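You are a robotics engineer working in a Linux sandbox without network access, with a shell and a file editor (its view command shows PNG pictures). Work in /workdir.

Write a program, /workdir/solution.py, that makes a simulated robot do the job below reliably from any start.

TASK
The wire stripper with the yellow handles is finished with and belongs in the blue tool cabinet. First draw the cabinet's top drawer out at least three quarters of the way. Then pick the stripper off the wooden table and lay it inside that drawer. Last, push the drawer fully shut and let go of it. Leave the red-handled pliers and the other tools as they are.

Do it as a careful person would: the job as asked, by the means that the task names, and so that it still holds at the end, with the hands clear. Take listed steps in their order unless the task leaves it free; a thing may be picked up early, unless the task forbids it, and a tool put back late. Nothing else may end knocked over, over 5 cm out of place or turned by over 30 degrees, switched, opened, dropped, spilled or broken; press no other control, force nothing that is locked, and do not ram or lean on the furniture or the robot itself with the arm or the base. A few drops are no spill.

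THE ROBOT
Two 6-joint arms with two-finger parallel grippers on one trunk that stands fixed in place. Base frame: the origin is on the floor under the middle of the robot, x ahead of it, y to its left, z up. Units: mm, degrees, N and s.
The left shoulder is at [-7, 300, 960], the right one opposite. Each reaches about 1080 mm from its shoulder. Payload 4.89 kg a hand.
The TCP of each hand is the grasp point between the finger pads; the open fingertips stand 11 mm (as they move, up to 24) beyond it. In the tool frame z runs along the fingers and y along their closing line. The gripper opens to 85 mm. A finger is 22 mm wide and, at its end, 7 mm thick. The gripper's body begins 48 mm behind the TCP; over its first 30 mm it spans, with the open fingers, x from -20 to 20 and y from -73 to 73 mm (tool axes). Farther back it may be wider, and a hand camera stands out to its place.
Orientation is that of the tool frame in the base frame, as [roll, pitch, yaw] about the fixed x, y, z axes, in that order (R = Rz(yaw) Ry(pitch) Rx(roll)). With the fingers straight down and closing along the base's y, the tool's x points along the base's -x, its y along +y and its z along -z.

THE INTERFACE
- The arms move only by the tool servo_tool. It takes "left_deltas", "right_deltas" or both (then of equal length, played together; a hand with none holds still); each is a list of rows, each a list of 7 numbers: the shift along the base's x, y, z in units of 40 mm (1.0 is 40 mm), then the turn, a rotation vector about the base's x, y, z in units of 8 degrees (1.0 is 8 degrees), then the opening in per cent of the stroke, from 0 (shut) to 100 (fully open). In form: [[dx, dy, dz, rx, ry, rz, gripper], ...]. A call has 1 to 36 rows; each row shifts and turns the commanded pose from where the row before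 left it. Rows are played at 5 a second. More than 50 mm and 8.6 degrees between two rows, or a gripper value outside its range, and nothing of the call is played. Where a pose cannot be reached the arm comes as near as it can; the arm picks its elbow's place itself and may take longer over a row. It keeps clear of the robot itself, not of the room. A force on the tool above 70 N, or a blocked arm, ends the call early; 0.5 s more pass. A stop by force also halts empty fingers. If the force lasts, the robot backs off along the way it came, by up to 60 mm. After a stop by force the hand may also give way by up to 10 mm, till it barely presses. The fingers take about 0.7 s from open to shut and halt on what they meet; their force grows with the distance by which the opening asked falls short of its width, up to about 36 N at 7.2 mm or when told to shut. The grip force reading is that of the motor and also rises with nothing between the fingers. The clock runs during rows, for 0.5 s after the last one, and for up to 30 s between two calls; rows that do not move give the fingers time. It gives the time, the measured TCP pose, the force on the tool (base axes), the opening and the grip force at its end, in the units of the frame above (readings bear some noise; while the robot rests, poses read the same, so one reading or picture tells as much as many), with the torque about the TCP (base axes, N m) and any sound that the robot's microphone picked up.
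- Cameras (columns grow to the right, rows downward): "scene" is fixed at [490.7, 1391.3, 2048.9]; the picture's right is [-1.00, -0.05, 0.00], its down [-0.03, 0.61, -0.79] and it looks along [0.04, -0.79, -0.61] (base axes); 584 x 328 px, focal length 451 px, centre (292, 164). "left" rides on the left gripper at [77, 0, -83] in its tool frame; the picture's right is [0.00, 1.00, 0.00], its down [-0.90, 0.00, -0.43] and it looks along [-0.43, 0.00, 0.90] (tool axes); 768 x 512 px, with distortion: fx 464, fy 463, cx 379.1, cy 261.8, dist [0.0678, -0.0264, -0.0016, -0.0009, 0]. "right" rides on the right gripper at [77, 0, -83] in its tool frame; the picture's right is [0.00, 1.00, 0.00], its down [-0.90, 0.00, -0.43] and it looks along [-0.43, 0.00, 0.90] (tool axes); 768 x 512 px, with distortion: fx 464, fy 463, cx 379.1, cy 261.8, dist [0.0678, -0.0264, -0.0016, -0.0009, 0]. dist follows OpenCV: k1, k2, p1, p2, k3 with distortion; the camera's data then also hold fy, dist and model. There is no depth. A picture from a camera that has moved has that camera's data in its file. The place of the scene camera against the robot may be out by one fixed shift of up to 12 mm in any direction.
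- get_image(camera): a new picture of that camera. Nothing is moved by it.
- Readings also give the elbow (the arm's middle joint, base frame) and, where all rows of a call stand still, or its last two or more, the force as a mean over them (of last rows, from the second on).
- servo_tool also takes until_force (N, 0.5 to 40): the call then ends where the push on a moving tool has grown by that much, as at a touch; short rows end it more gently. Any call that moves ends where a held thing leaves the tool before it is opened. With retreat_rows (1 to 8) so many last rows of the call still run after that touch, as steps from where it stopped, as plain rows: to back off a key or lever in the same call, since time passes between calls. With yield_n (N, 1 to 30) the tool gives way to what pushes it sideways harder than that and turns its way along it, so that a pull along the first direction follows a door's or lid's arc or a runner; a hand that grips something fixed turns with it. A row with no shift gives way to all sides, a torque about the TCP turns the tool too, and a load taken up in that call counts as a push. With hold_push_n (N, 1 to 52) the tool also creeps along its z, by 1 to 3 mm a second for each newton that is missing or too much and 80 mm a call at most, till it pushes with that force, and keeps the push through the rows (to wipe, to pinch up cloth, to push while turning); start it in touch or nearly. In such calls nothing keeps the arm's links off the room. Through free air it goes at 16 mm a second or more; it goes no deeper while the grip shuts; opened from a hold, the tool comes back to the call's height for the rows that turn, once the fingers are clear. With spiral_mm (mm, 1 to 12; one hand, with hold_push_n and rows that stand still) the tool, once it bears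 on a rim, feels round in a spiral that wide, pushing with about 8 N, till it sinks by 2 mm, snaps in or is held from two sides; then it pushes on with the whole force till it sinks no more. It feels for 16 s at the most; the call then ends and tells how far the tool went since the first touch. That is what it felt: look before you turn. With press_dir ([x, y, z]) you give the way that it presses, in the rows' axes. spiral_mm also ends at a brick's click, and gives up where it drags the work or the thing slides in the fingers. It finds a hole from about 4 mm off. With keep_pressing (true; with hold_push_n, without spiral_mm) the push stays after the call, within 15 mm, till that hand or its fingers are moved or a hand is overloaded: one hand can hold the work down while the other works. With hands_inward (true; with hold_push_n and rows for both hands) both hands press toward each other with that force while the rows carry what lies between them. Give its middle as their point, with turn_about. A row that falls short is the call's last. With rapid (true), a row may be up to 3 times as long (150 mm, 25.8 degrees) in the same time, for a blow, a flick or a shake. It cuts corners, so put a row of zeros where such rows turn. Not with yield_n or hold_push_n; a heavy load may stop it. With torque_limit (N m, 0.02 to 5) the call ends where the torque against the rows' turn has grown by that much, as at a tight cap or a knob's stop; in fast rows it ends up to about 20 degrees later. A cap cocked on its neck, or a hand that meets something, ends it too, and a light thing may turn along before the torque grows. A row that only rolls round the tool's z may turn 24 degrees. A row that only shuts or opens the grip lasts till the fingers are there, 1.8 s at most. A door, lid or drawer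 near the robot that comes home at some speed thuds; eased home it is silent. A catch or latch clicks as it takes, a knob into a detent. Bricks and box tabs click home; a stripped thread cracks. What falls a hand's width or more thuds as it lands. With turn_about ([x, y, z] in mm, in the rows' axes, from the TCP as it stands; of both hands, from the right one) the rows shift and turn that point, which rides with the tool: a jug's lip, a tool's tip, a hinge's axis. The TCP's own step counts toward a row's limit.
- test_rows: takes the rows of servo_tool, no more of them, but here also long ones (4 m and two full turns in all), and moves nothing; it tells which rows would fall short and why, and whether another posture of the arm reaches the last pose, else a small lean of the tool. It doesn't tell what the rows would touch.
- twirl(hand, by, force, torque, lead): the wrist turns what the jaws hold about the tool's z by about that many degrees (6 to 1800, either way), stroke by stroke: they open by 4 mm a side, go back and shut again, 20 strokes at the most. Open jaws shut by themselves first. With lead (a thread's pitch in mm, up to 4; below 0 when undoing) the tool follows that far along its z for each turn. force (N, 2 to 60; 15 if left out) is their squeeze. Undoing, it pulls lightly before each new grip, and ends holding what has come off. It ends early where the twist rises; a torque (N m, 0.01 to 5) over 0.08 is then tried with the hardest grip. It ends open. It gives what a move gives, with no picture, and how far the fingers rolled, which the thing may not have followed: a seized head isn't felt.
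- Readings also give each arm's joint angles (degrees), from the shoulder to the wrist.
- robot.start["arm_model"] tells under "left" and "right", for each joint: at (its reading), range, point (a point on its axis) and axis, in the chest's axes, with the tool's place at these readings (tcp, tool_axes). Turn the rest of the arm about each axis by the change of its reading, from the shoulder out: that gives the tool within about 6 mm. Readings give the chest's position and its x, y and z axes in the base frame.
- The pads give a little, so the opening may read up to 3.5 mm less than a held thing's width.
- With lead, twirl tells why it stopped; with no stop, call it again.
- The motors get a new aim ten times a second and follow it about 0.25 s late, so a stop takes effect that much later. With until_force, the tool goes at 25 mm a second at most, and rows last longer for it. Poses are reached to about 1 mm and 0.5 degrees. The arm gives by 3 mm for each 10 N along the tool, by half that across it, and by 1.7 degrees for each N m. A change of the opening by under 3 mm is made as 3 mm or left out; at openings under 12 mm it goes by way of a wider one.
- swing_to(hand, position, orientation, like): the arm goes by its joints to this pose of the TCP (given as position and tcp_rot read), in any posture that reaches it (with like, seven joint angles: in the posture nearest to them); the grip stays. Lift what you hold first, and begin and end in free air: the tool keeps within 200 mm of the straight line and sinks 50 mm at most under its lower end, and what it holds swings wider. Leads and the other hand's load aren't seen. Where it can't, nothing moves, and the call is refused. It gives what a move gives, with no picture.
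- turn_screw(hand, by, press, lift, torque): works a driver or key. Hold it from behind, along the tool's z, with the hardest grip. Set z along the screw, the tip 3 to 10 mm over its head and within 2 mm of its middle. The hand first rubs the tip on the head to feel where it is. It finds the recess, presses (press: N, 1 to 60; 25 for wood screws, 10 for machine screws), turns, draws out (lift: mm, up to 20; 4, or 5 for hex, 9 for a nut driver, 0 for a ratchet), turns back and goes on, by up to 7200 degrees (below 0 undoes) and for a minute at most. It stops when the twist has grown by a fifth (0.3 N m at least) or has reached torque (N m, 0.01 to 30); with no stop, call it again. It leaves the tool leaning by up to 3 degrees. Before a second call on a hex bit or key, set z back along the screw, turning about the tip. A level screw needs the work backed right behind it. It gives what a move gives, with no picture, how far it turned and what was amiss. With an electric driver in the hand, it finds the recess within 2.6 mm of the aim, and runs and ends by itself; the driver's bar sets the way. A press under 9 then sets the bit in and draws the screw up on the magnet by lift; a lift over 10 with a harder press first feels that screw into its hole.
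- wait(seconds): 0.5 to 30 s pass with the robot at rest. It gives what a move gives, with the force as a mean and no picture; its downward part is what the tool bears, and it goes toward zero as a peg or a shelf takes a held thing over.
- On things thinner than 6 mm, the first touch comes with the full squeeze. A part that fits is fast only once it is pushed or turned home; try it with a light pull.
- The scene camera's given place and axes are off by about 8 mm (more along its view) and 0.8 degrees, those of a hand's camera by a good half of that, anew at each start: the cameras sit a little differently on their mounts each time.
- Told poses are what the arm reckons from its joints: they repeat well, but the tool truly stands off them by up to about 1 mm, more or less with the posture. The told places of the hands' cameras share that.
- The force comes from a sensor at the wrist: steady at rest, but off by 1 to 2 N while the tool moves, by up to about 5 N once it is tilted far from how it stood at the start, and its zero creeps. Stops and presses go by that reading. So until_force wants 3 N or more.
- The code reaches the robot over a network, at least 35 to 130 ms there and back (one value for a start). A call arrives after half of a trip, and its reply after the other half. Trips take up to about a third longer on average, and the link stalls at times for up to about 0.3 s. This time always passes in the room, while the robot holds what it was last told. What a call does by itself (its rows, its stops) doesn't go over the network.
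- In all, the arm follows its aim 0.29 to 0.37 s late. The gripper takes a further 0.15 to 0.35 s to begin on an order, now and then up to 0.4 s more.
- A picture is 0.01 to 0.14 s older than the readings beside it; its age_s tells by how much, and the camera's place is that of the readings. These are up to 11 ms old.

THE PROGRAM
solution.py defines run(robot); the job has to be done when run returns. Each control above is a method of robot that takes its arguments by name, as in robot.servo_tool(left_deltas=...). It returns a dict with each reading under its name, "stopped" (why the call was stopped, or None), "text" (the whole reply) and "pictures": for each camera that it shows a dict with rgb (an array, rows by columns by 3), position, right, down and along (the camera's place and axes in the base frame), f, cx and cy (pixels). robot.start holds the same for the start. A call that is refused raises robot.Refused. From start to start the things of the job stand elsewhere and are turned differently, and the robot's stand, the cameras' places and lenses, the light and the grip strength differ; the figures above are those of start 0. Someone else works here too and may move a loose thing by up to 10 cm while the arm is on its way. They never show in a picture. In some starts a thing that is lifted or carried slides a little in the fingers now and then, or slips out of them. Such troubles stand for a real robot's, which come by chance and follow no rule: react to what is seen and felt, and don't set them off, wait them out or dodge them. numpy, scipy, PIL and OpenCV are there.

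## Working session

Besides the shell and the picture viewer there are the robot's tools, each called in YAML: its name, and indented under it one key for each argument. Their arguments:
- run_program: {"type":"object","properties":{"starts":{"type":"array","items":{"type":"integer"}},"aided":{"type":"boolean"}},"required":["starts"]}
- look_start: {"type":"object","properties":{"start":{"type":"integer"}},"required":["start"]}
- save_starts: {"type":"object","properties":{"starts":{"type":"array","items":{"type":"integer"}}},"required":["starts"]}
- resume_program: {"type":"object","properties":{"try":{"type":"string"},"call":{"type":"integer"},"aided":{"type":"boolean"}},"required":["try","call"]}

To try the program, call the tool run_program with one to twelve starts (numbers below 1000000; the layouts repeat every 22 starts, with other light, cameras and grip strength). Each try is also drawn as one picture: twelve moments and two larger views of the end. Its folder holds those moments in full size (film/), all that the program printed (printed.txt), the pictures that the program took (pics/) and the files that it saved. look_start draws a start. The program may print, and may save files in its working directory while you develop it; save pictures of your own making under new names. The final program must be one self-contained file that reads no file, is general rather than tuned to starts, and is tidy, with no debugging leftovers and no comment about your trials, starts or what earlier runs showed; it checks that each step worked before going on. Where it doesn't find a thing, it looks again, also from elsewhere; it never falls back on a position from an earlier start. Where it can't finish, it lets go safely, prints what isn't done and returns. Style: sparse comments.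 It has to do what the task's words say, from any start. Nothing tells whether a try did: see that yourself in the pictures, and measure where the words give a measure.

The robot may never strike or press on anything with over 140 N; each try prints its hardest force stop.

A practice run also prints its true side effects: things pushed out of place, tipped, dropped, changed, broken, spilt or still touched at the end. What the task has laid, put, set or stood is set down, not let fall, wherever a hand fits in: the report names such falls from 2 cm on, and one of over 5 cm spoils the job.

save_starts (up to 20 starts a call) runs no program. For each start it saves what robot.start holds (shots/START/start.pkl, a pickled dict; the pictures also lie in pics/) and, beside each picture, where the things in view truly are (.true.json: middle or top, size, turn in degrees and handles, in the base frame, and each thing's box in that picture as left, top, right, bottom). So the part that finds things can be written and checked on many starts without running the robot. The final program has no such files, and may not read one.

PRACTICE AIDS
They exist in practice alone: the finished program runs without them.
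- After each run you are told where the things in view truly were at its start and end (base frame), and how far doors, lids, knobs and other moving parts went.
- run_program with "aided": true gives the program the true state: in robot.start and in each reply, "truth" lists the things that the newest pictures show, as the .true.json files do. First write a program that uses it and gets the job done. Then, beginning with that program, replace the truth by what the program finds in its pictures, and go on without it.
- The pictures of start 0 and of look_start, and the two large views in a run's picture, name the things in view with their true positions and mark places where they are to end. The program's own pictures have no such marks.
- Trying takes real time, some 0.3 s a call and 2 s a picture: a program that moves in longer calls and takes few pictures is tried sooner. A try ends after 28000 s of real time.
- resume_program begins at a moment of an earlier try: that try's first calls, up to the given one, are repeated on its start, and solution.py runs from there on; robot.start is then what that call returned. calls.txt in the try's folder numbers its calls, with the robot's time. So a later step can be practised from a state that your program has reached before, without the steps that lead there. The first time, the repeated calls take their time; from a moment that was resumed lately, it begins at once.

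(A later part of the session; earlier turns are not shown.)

View /workdir/dev/m.png

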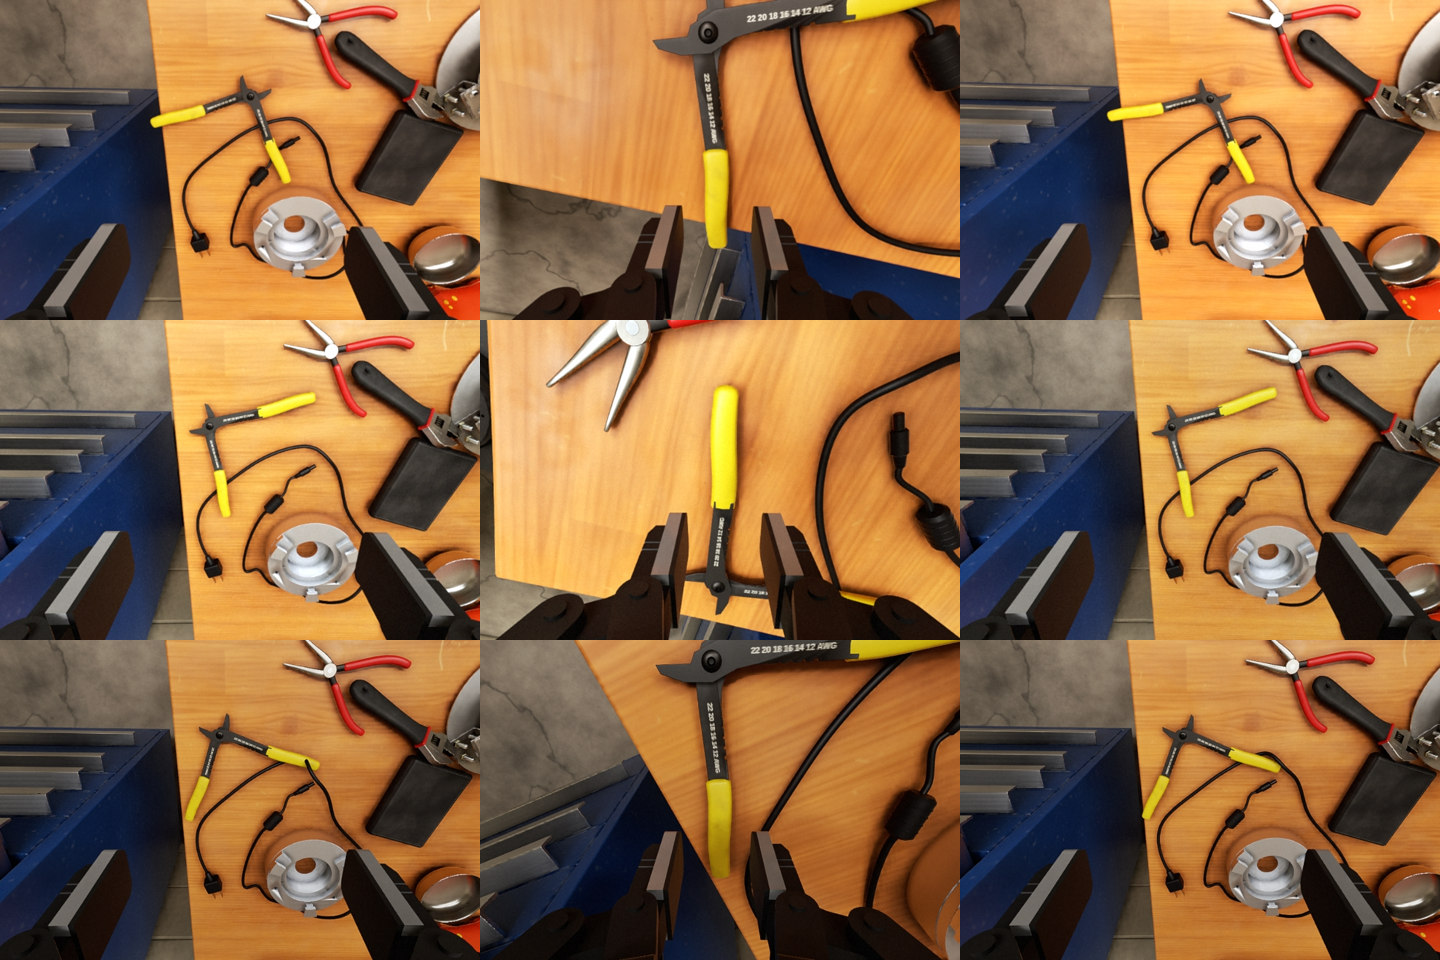

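run_program:
  starts: [231,232,233,234,235,236,237,238,239,240,241]

```text
start 231: the program ran to its end; ended at 255 s after 101 calls; force stops 0; side effects: none; picture: runs/027_start231/film.png
truly, at the start (base frame, mm): top tool cabinet drawer middle [951.0, -320.0, 872.0], slid to 0.0 (shut 0.0, open 375.0); wire stripper middle [725.0, 222.0, 768.0], turned -161.0 degrees
truly, at the end (base frame, mm): top tool cabinet drawer middle [951.0, -320.0, 872.0], slid to -0.0 (shut 0.0, open 375.0); wire stripper middle [960.0, -231.0, 858.0], turned -3.0 degrees; medium claw finger middle [587.0, 563.0, 1069.0], turned to 0.0 degrees (shut 26.0, open -9.0); short claw finger middle [726.0, 520.0, 1074.0], turned to 0.0 degrees (shut 26.0, open -9.0); long claw finger middle [696.0, 667.0, 1062.0], turned to 0.0 degrees (shut 26.0, open -9.0)
truly, parts that move: top tool cabinet drawer slides from 0 (shut) to 375 (open) mm: 0 at the start, 0 to 306.5 on the way, -0 at the end; medium claw finger turns from 26 (shut) to -9 (open) degrees: 0 at the start, 0 to 0 on the way, 0 at the end; short claw finger turns from 26 (shut) to -9 (open) degrees: 0 at the start, 0 to 0 on the way, 0 at the end; long claw finger turns from 26 (shut) to -9 (open) degrees: 0 at the start, 0 to 0 on the way, 0 at the end; stripper handle turns from 7 (shut) to 105 (open) degrees: 90.2 at the start, 87.6 to 90.2 on the way, 87.6 at the end; second tool cabinet drawer slides from 0 (shut) to 375 (open) mm: 0 at the start, 0 to 0 on the way, 0 at the end; third tool cabinet drawer slides from 0 (shut) to 375 (open) mm: 0 at the start, 0 to 0 on the way, 0 at the end; fourth tool cabinet drawer slides from 0 (shut) to 375 (open) mm: 0 at the start, 0 to 0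 on the way, 0 at the end
Setback: the left hand did not get to [693. 214. 824.]: stopped in row 8 (left hand): the held thing left the tool; the commanded pose is now the measured one.
Done: the stripper lies in the top drawer, which is shut.

start 232: the program ran to its end; ended at 246 s after 102 calls; force stops 0; side effects: none; picture: runs/027_start232/film.png
truly, at the start (base frame, mm): top tool cabinet drawer middle [1001.0, -320.0, 872.0], slid to 0.0 (shut 0.0, open 375.0); wire stripper middle [794.0, 213.0, 766.0], turned -19.0 degrees; stripper handle middle [762.0, 310.0, 766.0], turned to 93.2 degrees (shut 7.0, open 105.0); long-nose pliers middle [667.0, 364.0, 765.0], turned 81.0 degrees; pliers handle middle [699.0, 362.0, 764.0], turned to 34.0 degrees (shut 0.0, open 48.0)
truly, at the end (base frame, mm): top tool cabinet drawer middle [1001.0, -320.0, 872.0], slid to -0.0 (shut 0.0, open 375.0); wire stripper middle [970.0, -119.0, 858.0], turned -94.0 degrees; medium claw finger middle [638.0, 563.0, 1069.0], turned to 0.0 degrees (shut 26.0, open -9.0)
truly, parts that move: top tool cabinet drawer slides from 0 (shut) to 375 (open) mm: 0 at the start, 0 to 306.8 on the way, -0 at the end; stripper handle turns from 7 (shut) to 105 (open) degrees: 93.2 at the start, 90.3 to 93.6 on the way, 90.5 at the end; pliers handle turns from 0 (shut) to 48 (open) degrees: 34 at the start, 34 to 34 on the way, 34 at the end; medium claw finger turns from 26 (shut) to -9 (open) degrees: 0 at the start, 0 to 0 on the way, 0 at the end; second tool cabinet drawer slides from 0 (shut) to 375 (open) mm: 0 at the start, 0 to 0 on the way, 0 at the end; third tool cabinet drawer slides from 0 (shut) to 375 (open) mm: 0 at the start,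 0 to 0 on the way, 0 at the end; fourth tool cabinet drawer slides from 0 (shut) to 375 (open) mm: 0 at the start, 0 to 0 on the way, 0 at the end; short claw finger turns from 26 (shut) to -9 (open) degrees: 0 at the start, 0 to 0 on the way, 0 at the end
Setback: the left hand did not get to [ 647. -171. 1025.]: stopped in row 9 (left hand): the held thing left the tool; the commanded pose is now the measured one.
Done: the stripper lies in the top drawer, which is shut.

start 233: the program ran to its end; ended at 191 s after 72 calls; force stops 0; side effects: none; picture: runs/027_start233/film.png
truly, at the start (base frame, mm): top tool cabinet drawer middle [901.0, -320.0, 872.0], slid to 0.0 (shut 0.0, open 375.0); wire stripper middle [581.0, 212.0, 766.0], turned -129.0 degrees
truly, at the end (base frame, mm): top tool cabinet drawer middle [901.0, -320.0, 872.0], slid to 0.0 (shut 0.0, open 375.0); wire stripper middle [875.0, -219.0, 858.0], turned -24.0 degrees
truly, parts that move: top tool cabinet drawer slides from 0 (shut) to 375 (open) mm: 0 at the start, 0 to 306.8 on the way, 0 at the end; stripper handle turns from 7 (shut) to 105 (open) degrees: 90 at the start, 90 to 90.1 on the way, 90.1 at the end; second tool cabinet drawer slides from 0 (shut) to 375 (open) mm: 0 at the start, 0 to 0 on the way, 0 at the end; third tool cabinet drawer slides from 0 (shut) to 375 (open) mm: 0 at the start, 0 to 0 on the way, 0 at the end; fourth tool cabinet drawer slides from 0 (shut) to 375 (open) mm: 0 at the start, 0 to 0 on the way, 0 at the end; pliers handle turns from 0 (shut) to 48 (open) degrees: 34 at the start, 34 to 34 on the way, 34 at the end; claw hub slides from -16 (shut) to 5 (open) mm: -0 at the start, -0 to -0 on the way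, -0 at the end; thumb screw turns from -900 (shut) to 540 (open) degrees: 0 at the start, 0 to 0 on the way, 0 at the end
Done: the stripper lies in the top drawer, which is shut.

start 234: the program ran to its end; ended at 194 s after 74 calls; force stops 0; side effects: none; picture: runs/027_start234/film.png
truly, at the start (base frame, mm): top tool cabinet drawer middle [1001.0, -320.0, 872.0], slid to 0.0 (shut 0.0, open 375.0); wire stripper middle [682.0, 234.0, 766.0], turned 13.0 degrees; stripper handle middle [608.0, 301.0, 765.0], turned to 90.0 degrees (shut 7.0, open 105.0)
truly, at the end (base frame, mm): top tool cabinet drawer middle [1001.0, -320.0, 872.0], slid to -0.0 (shut 0.0, open 375.0); wire stripper middle [957.0, -124.0, 858.0], turned -95.0 degrees
truly, parts that move: top tool cabinet drawer slides from 0 (shut) to 375 (open) mm: 0 at the start, 0 to 306.6 on the way, -0 at the end; stripper handle turns from 7 (shut) to 105 (open) degrees: 90 at the start, 90 to 90.2 on the way, 90.2 at the end; second tool cabinet drawer slides from 0 (shut) to 375 (open) mm: 0 at the start, 0 to 0 on the way, 0 at the end; third tool cabinet drawer slides from 0 (shut) to 375 (open) mm: 0 at the start, 0 to 0 on the way, 0 at the end; fourth tool cabinet drawer slides from 0 (shut) to 375 (open) mm: 0 at the start, 0 to 0 on the way, 0 at the end; medium claw finger turns from 26 (shut) to -9 (open) degrees: 0 at the start, 0 to 0 on the way, 0 at the end; claw hub slides from -16 (shut) to 5 (open) mm: -0 at the start, -0 to -0 on the way, -0 at the end; pliers handle turns from 0 (shut) to 48 (open) degrees: 34 at the start, 34 to 34 on the way, 34 at the end
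Done: the stripper lies in the top drawer, which is shut.

start 235: the program ran to its end; ended at 153 s after 76 calls; force stops 0; side effects: stripper on the floor; stripper was dropped, not set down; wire stripper was let fall 76 cm into its place; picture: runs/027_start235/film.png
truly, at the start (base frame, mm): top tool cabinet drawer middle [901.0, -320.0, 872.0], slid to 0.0 (shut 0.0, open 375.0); wire stripper middle [688.0, 209.0, 768.0], turned -150.0 degrees
truly, at the end (base frame, mm): top tool cabinet drawer middle [594.0, -320.0, 872.0], slid to 307.7 (shut 0.0, open 375.0); wire stripper middle [619.0, 107.0, 6.0], turned -23.0 degrees; top tool cabinet drawer inside top [683.0, -320.0, 852.0], turned -90.0 degrees; medium claw finger middle [537.0, 563.0, 1069.0], turned to 0.0 degrees (shut 26.0, open -9.0); short claw finger middle [676.0, 520.0, 1074.0], turned to 0.0 degrees (shut 26.0, open -9.0); claw hub middle [618.0, 576.0, 956.0], slid to -0.0 (shut -16.0, open 5.0)
truly, parts that move: top tool cabinet drawer slides from 0 (shut) to 375 (open) mm: 0 at the start, 0 to 307.7 on the way, 307.7 at the end; medium claw finger turns from 26 (shut) to -9 (open) degrees: 0 at the start, 0 to 0 on the way, 0 at the end; short claw finger turns from 26 (shut) to -9 (open) degrees: 0 at the start, 0 to 0 on the way, 0 at the end; claw hub slides from -16 (shut) to 5 (open) mm: -0 at the start, -0 to -0 on the way, -0 at the end; stripper handle turns from 7 (shut) to 105 (open) degrees: 90 at the start, 89.9 to 94.3 on the way, 94.3 at the end; second tool cabinet drawer slides from 0 (shut) to 375 (open) mm: 0 at the start, 0 to 0 on the way, 0 at the end; third tool cabinet drawer slides from 0 (shut) to 375 (open) mm: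 0 at the start, 0 to 0 on the way, 0 at the end; fourth tool cabinet drawer slides from 0 (shut) to 375 (open) mm: 0 at the start, 0 to 0 on the way, 0 at the end
Setback: the left hand did not get to [664. 198. 824.]: stopped in row 8 (left hand): the held thing left the tool; the commanded pose is now the measured one.
Not done: laying the stripper in it, shutting the drawer (the stripper was not found).

start 236: the program ran to its end; ended at 189 s after 72 calls; force stops 0; side effects: none; picture: runs/027_start236/film.png
truly, at the start (base frame, mm): top tool cabinet drawer middle [1001.0, -270.0, 872.0], slid to 0.0 (shut 0.0, open 375.0); wire stripper middle [660.0, 283.0, 766.0], turned -160.0 degrees
truly, at the end (base frame, mm): top tool cabinet drawer middle [1001.0, -270.0, 872.0], slid to 0.0 (shut 0.0, open 375.0); wire stripper middle [963.0, -153.0, 858.0], turned -35.0 degrees; medium claw finger middle [637.0, 613.0, 1069.0], turned to 0.0 degrees (shut 26.0, open -9.0)
truly, parts that move: top tool cabinet drawer slides from 0 (shut) to 375 (open) mm: 0 at the start, 0 to 307 on the way, 0 at the end; medium claw finger turns from 26 (shut) to -9 (open) degrees: 0 at the start, 0 to 0 on the way, 0 at the end; second tool cabinet drawer slides from 0 (shut) to 375 (open) mm: 0 at the start, 0 to 0 on the way, 0 at the end; third tool cabinet drawer slides from 0 (shut) to 375 (open) mm: 0 at the start, 0 to 0 on the way, 0 at the end; stripper handle turns from 7 (shut) to 105 (open) degrees: 90 at the start, 89.9 to 90 on the way, 89.9 at the end; fourth tool cabinet drawer slides from 0 (shut) to 375 (open) mm: 0 at the start, 0 to 0 on the way, 0 at the end; short claw finger turns from 26 (shut) to -9 (open) degrees: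 0 at the start, 0 to 0 on the way, 0 at the end; pliers handle turns from 0 (shut) to 48 (open) degrees: 34 at the start, 34 to 34 on the way, 34 at the end
Done: the stripper lies in the top drawer, which is shut.

start 237: the program ran to its end; ended at 182 s after 71 calls; force stops 0; side effects: none; picture: runs/027_start237/film.png
truly, at the start (base frame, mm): top tool cabinet drawer middle [901.0, -320.0, 872.0], slid to 0.0 (shut 0.0, open 375.0); wire stripper middle [665.0, 199.0, 766.0], turned 4.0 degrees; stripper handle middle [602.0, 276.0, 766.0], turned to 90.0 degrees (shut 7.0, open 105.0)
truly, at the end (base frame, mm): top tool cabinet drawer middle [901.0, -320.0, 872.0], slid to -0.0 (shut 0.0, open 375.0); wire stripper middle [874.0, -218.0, 858.0], turned -24.0 degrees; short claw finger middle [676.0, 520.0, 1074.0], turned to 0.0 degrees (shut 26.0, open -9.0)
truly, parts that move: top tool cabinet drawer slides from 0 (shut) to 375 (open) mm: 0 at the start, 0 to 306.7 on the way, -0 at the end; stripper handle turns from 7 (shut) to 105 (open) degrees: 90 at the start, 89.5 to 90 on the way, 89.5 at the end; short claw finger turns from 26 (shut) to -9 (open) degrees: 0 at the start, 0 to 0 on the way, 0 at the end; second tool cabinet drawer slides from 0 (shut) to 375 (open) mm: 0 at the start, 0 to 0 on the way, 0 at the end; third tool cabinet drawer slides from 0 (shut) to 375 (open) mm: 0 at the start, 0 to 0 on the way, 0 at the end; fourth tool cabinet drawer slides from 0 (shut) to 375 (open) mm: 0 at the start, 0 to 0 on the way, 0 at the end; pliers handle turns from 0 (shut) to 48 (open) degrees: 34 at the start, 34 to 34 on the way, 34 at the end; claw hub slides from -16 (shut) to 5 (open) mm: -0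 at the start, -0 to -0 on the way, -0 at the end
Done: the stripper lies in the top drawer, which is shut.

start 238: the program ran to its end; ended at 181 s after 71 calls; force stops 0; side effects: none; picture: runs/027_start238/film.png
truly, at the start (base frame, mm): top tool cabinet drawer middle [951.0, -270.0, 872.0], slid to 0.0 (shut 0.0, open 375.0); wire stripper middle [646.0, 273.0, 766.0], turned 6.0 degrees; stripper handle middle [580.0, 348.0, 766.0], turned to 90.0 degrees (shut 7.0, open 105.0)
truly, at the end (base frame, mm): top tool cabinet drawer middle [951.0, -270.0, 872.0], slid to 0.0 (shut 0.0, open 375.0); wire stripper middle [915.0, -151.0, 858.0], turned -35.0 degrees; medium claw finger middle [587.0, 613.0, 1069.0], turned to 0.0 degrees (shut 26.0, open -9.0); short claw finger middle [726.0, 570.0, 1074.0], turned to 0.0 degrees (shut 26.0, open -9.0)
truly, parts that move: top tool cabinet drawer slides from 0 (shut) to 375 (open) mm: 0 at the start, 0 to 307.5 on the way, 0 at the end; stripper handle turns from 7 (shut) to 105 (open) degrees: 90 at the start, 90 to 90.3 on the way, 90.3 at the end; medium claw finger turns from 26 (shut) to -9 (open) degrees: 0 at the start, 0 to 0 on the way, 0 at the end; short claw finger turns from 26 (shut) to -9 (open) degrees: 0 at the start, 0 to 0 on the way, 0 at the end; second tool cabinet drawer slides from 0 (shut) to 375 (open) mm: 0 at the start, 0 to 0 on the way, 0 at the end; third tool cabinet drawer slides from 0 (shut) to 375 (open) mm: 0 at the start, 0 to 0 on the way, 0 at the end; fourth tool cabinet drawer slides from 0 (shut) to 375 (open) mm: 0 at the start, 0 to 0 on the way, 0 at the end; claw hub slides from -16 (shut) to 5 (open) mm: -0 at the start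, -0 to -0 on the way, -0 at the end
Done: the stripper lies in the top drawer, which is shut.

start 239: the program ran to its end; ended at 194 s after 72 calls; force stops 0; side effects: none; picture: runs/027_start239/film.png
truly, at the start (base frame, mm): top tool cabinet drawer middle [751.0, -320.0, 872.0], slid to 0.0 (shut 0.0, open 375.0); wire stripper middle [419.0, 224.0, 766.0], turned -157.0 degrees; stripper handle middle [504.0, 173.0, 765.0], turned to 90.0 degrees (shut 7.0, open 105.0)
truly, at the end (base frame, mm): top tool cabinet drawer middle [751.0, -320.0, 872.0], slid to -0.0 (shut 0.0, open 375.0); wire stripper middle [714.0, -201.0, 858.0], turned -34.0 degrees; medium claw finger middle [388.0, 563.0, 1069.0], turned to 0.0 degrees (shut 26.0, open -9.0); short claw finger middle [526.0, 520.0, 1074.0], turned to 0.0 degrees (shut 26.0, open -9.0); long claw finger middle [496.0, 667.0, 1062.0], turned to 0.0 degrees (shut 26.0, open -9.0); claw hub middle [468.0, 576.0, 956.0], slid to -0.0 (shut -16.0, open 5.0)
truly, parts that move: top tool cabinet drawer slides from 0 (shut) to 375 (open) mm: 0 at the start, 0 to 307.1 on the way, -0 at the end; stripper handle turns from 7 (shut) to 105 (open) degrees: 90 at the start, 90 to 91.2 on the way, 91.2 at the end; medium claw finger turns from 26 (shut) to -9 (open) degrees: 0 at the start, 0 to 0 on the way, 0 at the end; short claw finger turns from 26 (shut) to -9 (open) degrees: 0 at the start, 0 to 0 on the way, 0 at the end; long claw finger turns from 26 (shut) to -9 (open) degrees: 0 at the start, 0 to 0 on the way, 0 at the end; claw hub slides from -16 (shut) to 5 (open) mm: -0 at the start, -0 to -0 on the way, -0 at the end; second tool cabinet drawer slides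 from 0 (shut) to 375 (open) mm: 0 at the start, 0 to 0 on the way, 0 at the end; third tool cabinet drawer slides from 0 (shut) to 375 (open) mm: 0 at the start, 0 to 0 on the way, 0 at the end
Done: the stripper lies in the top drawer, which is shut.

start 240: the program ran to its end; ended at 198 s after 73 calls; force stops 0; side effects: none; picture: runs/027_start240/film.png
truly, at the start (base frame, mm): top tool cabinet drawer middle [901.0, -320.0, 872.0], slid to 0.0 (shut 0.0, open 375.0); wire stripper middle [621.0, 254.0, 766.0], turned -177.0 degrees
truly, at the end (base frame, mm): top tool cabinet drawer middle [901.0, -320.0, 872.0], slid to -0.0 (shut 0.0, open 375.0); wire stripper middle [921.0, -231.0, 858.0], turned 0.0 degrees; medium claw finger middle [537.0, 563.0, 1069.0], turned to 0.0 degrees (shut 26.0, open -9.0); short claw finger middle [676.0, 520.0, 1074.0], turned to 0.0 degrees (shut 26.0, open -9.0); long claw finger middle [646.0, 667.0, 1062.0], turned to 0.0 degrees (shut 26.0, open -9.0); claw hub middle [618.0, 576.0, 956.0], slid to -0.0 (shut -16.0, open 5.0)
truly, parts that move: top tool cabinet drawer slides from 0 (shut) to 375 (open) mm: 0 at the start, 0 to 307.4 on the way, -0 at the end; medium claw finger turns from 26 (shut) to -9 (open) degrees: 0 at the start, 0 to 0 on the way, 0 at the end; short claw finger turns from 26 (shut) to -9 (open) degrees: 0 at the start, 0 to 0 on the way, 0 at the end; stripper handle turns from 7 (shut) to 105 (open) degrees: 90 at the start, 89.5 to 90 on the way, 89.5 at the end; second tool cabinet drawer slides from 0 (shut) to 375 (open) mm: 0 at the start, 0 to 0 on the way, 0 at the end; third tool cabinet drawer slides from 0 (shut) to 375 (open) mm: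 0 at the start, 0 to 0 on the way, 0 at the end; fourth tool cabinet drawer slides from 0 (shut) to 375 (open) mm: 0 at the start, 0 to 0 on the way, 0 at the end; claw hub slides from -16 (shut) to 5 (open) mm: -0 at the start, -0 to -0 on the way, -0 at the end
Done: the stripper lies in the top drawer, which is shut.

start 241: the program ran to its end; ended at 181 s after 72 calls; force stops 0; side effects: none; picture: runs/027_start241/film.png
truly, at the start (base frame, mm): top tool cabinet drawer middle [901.0, -370.0, 872.0], slid to 0.0 (shut 0.0, open 375.0); wire stripper middle [668.0, 171.0, 768.0], turned 61.0 degrees; stripper handle middle [569.0, 160.0, 766.0], turned to 90.1 degrees (shut 7.0, open 105.0)
truly, at the end (base frame, mm): top tool cabinet drawer middle [901.0, -370.0, 872.0], slid to 0.0 (shut 0.0, open 375.0); wire stripper middle [935.0, -275.0, 858.0], turned 8.0 degrees; medium claw finger middle [538.0, 513.0, 1069.0], turned to 0.0 degrees (shut 26.0, open -9.0)
truly, parts that move: top tool cabinet drawer slides from 0 (shut) to 375 (open) mm: 0 at the start, 0 to 307 on the way, 0 at the end; stripper handle turns from 7 (shut) to 105 (open) degrees: 90.1 at the start, 90.1 to 90.5 on the way, 90.5 at the end; medium claw finger turns from 26 (shut) to -9 (open) degrees: 0 at the start, 0 to 0 on the way, 0 at the end; second tool cabinet drawer slides from 0 (shut) to 375 (open) mm: 0 at the start, 0 to 0 on the way, 0 at the end; third tool cabinet drawer slides from 0 (shut) to 375 (open) mm: 0 at the start, 0 to 0 on the way, 0 at the end; fourth tool cabinet drawer slides from 0 (shut) to 375 (open) mm: 0 at the start, 0 to 0 on the way, 0 at the end; short claw finger turns from 26 (shut) to -9 (open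) degrees: 0 at the start, 0 to 0 on the way, 0 at the end; pliers handle turns from 0 (shut) to 48 (open) degrees: 34 at the start, 34 to 34 on the way, 34 at the end
Done: the stripper lies in the top drawer, which is shut.
```

```bash
cd /workdir; sed -n 36,46p runs/027_start235/calls.txt | tr '\n' ';'; cat > solution.py <<'E'
import numpy as np
def run(robot):
    def show(r):
        print(r['time'], r['left_position'], r['left_tcp_rot'], r['left_finger_gap'], r['left_finger_force'], r['left_contact_force'], r['left_wrist_torque'], r.get('stopped'))
    show(robot.start)
    robot.get_image(camera='left')
    for dz in (0.1, 0.1, 0.1, 0.1, 0.1, 0.1, 0.1, 0):
        r = robot.servo_tool(left_deltas=[[0, 0, dz, 0, 0, 0, 0]] * 2); show(r)
        robot.get_image(camera='left')
E
```

```text
36 84.5 s servo_tool;37 86.5 s servo_tool;38 86.6 s get_image;39 87.5 s servo_tool;40 90.5 s servo_tool;41 93.4 s servo_tool;42 95.5 s servo_tool;43 98.2 s servo_tool;44 100.0 s servo_tool;45 102.1 s servo_tool;46 104.0 s servo_tool;
```

```bash
cd /workdir; cat solution.py; ls dev runs | head -80; wc -l dev/sol_v5.py
```

```text
import numpy as np
def run(robot):
    def show(r):
        print(r['time'], r['left_position'], r['left_tcp_rot'], r['left_finger_gap'], r['left_finger_force'], r['left_contact_force'], r['left_wrist_torque'], r.get('stopped'))
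    show(robot.start)
    robot.get_image(camera='left')
    for dz in (0.1, 0.1, 0.1, 0.1, 0.1, 0.1, 0.1, 0):
        r = robot.servo_tool(left_deltas=[[0, 0, dz, 0, 0, 0, 0]] * 2); show(r)
        robot.get_image(camera='left')
dev:
base.py
build.sh
c14.png
c19.png
c20.png
c22.png
c25.png
c28.png
c33.png
c9.png
ed.py
final.sh
geo.py
kin.py
lg.sh
m.png
m_left.png
m_right.png
m_scene.png
mont.py
mount_new.py
names.py
p_arm.bak
p_arm.py
p_cam.bak
p_cam.py
p_head.py
p_job1.bak
p_job1.old
p_job1.py
p_job2.bak
p_job2.old
p_job2.py
p_kin.py
p_log.py
p_run.good
p_run.py
p_see.bak
p_see.py
p_test.py
p_test2.py
sol_v1.py
sol_v2.py
sol_v3.py
sol_v4.py
sol_v5.py
t1.py
t10.py
t11.py
t12.py
t13.py
t14.py
t15.py
t19.py
t2.py
t3.py
t4.py
t5.py
t6.py
t7.py
t8.py
t9.py
t_common.py
t_kin.py
t_plan.py

runs:
003_start0
004_start0
005_start0
006_start0
006_start12
006_start19
006_start2
007_start19
008_start11
008_start17
008_start19
008_start21
1032 dev/sol_v5.py
```

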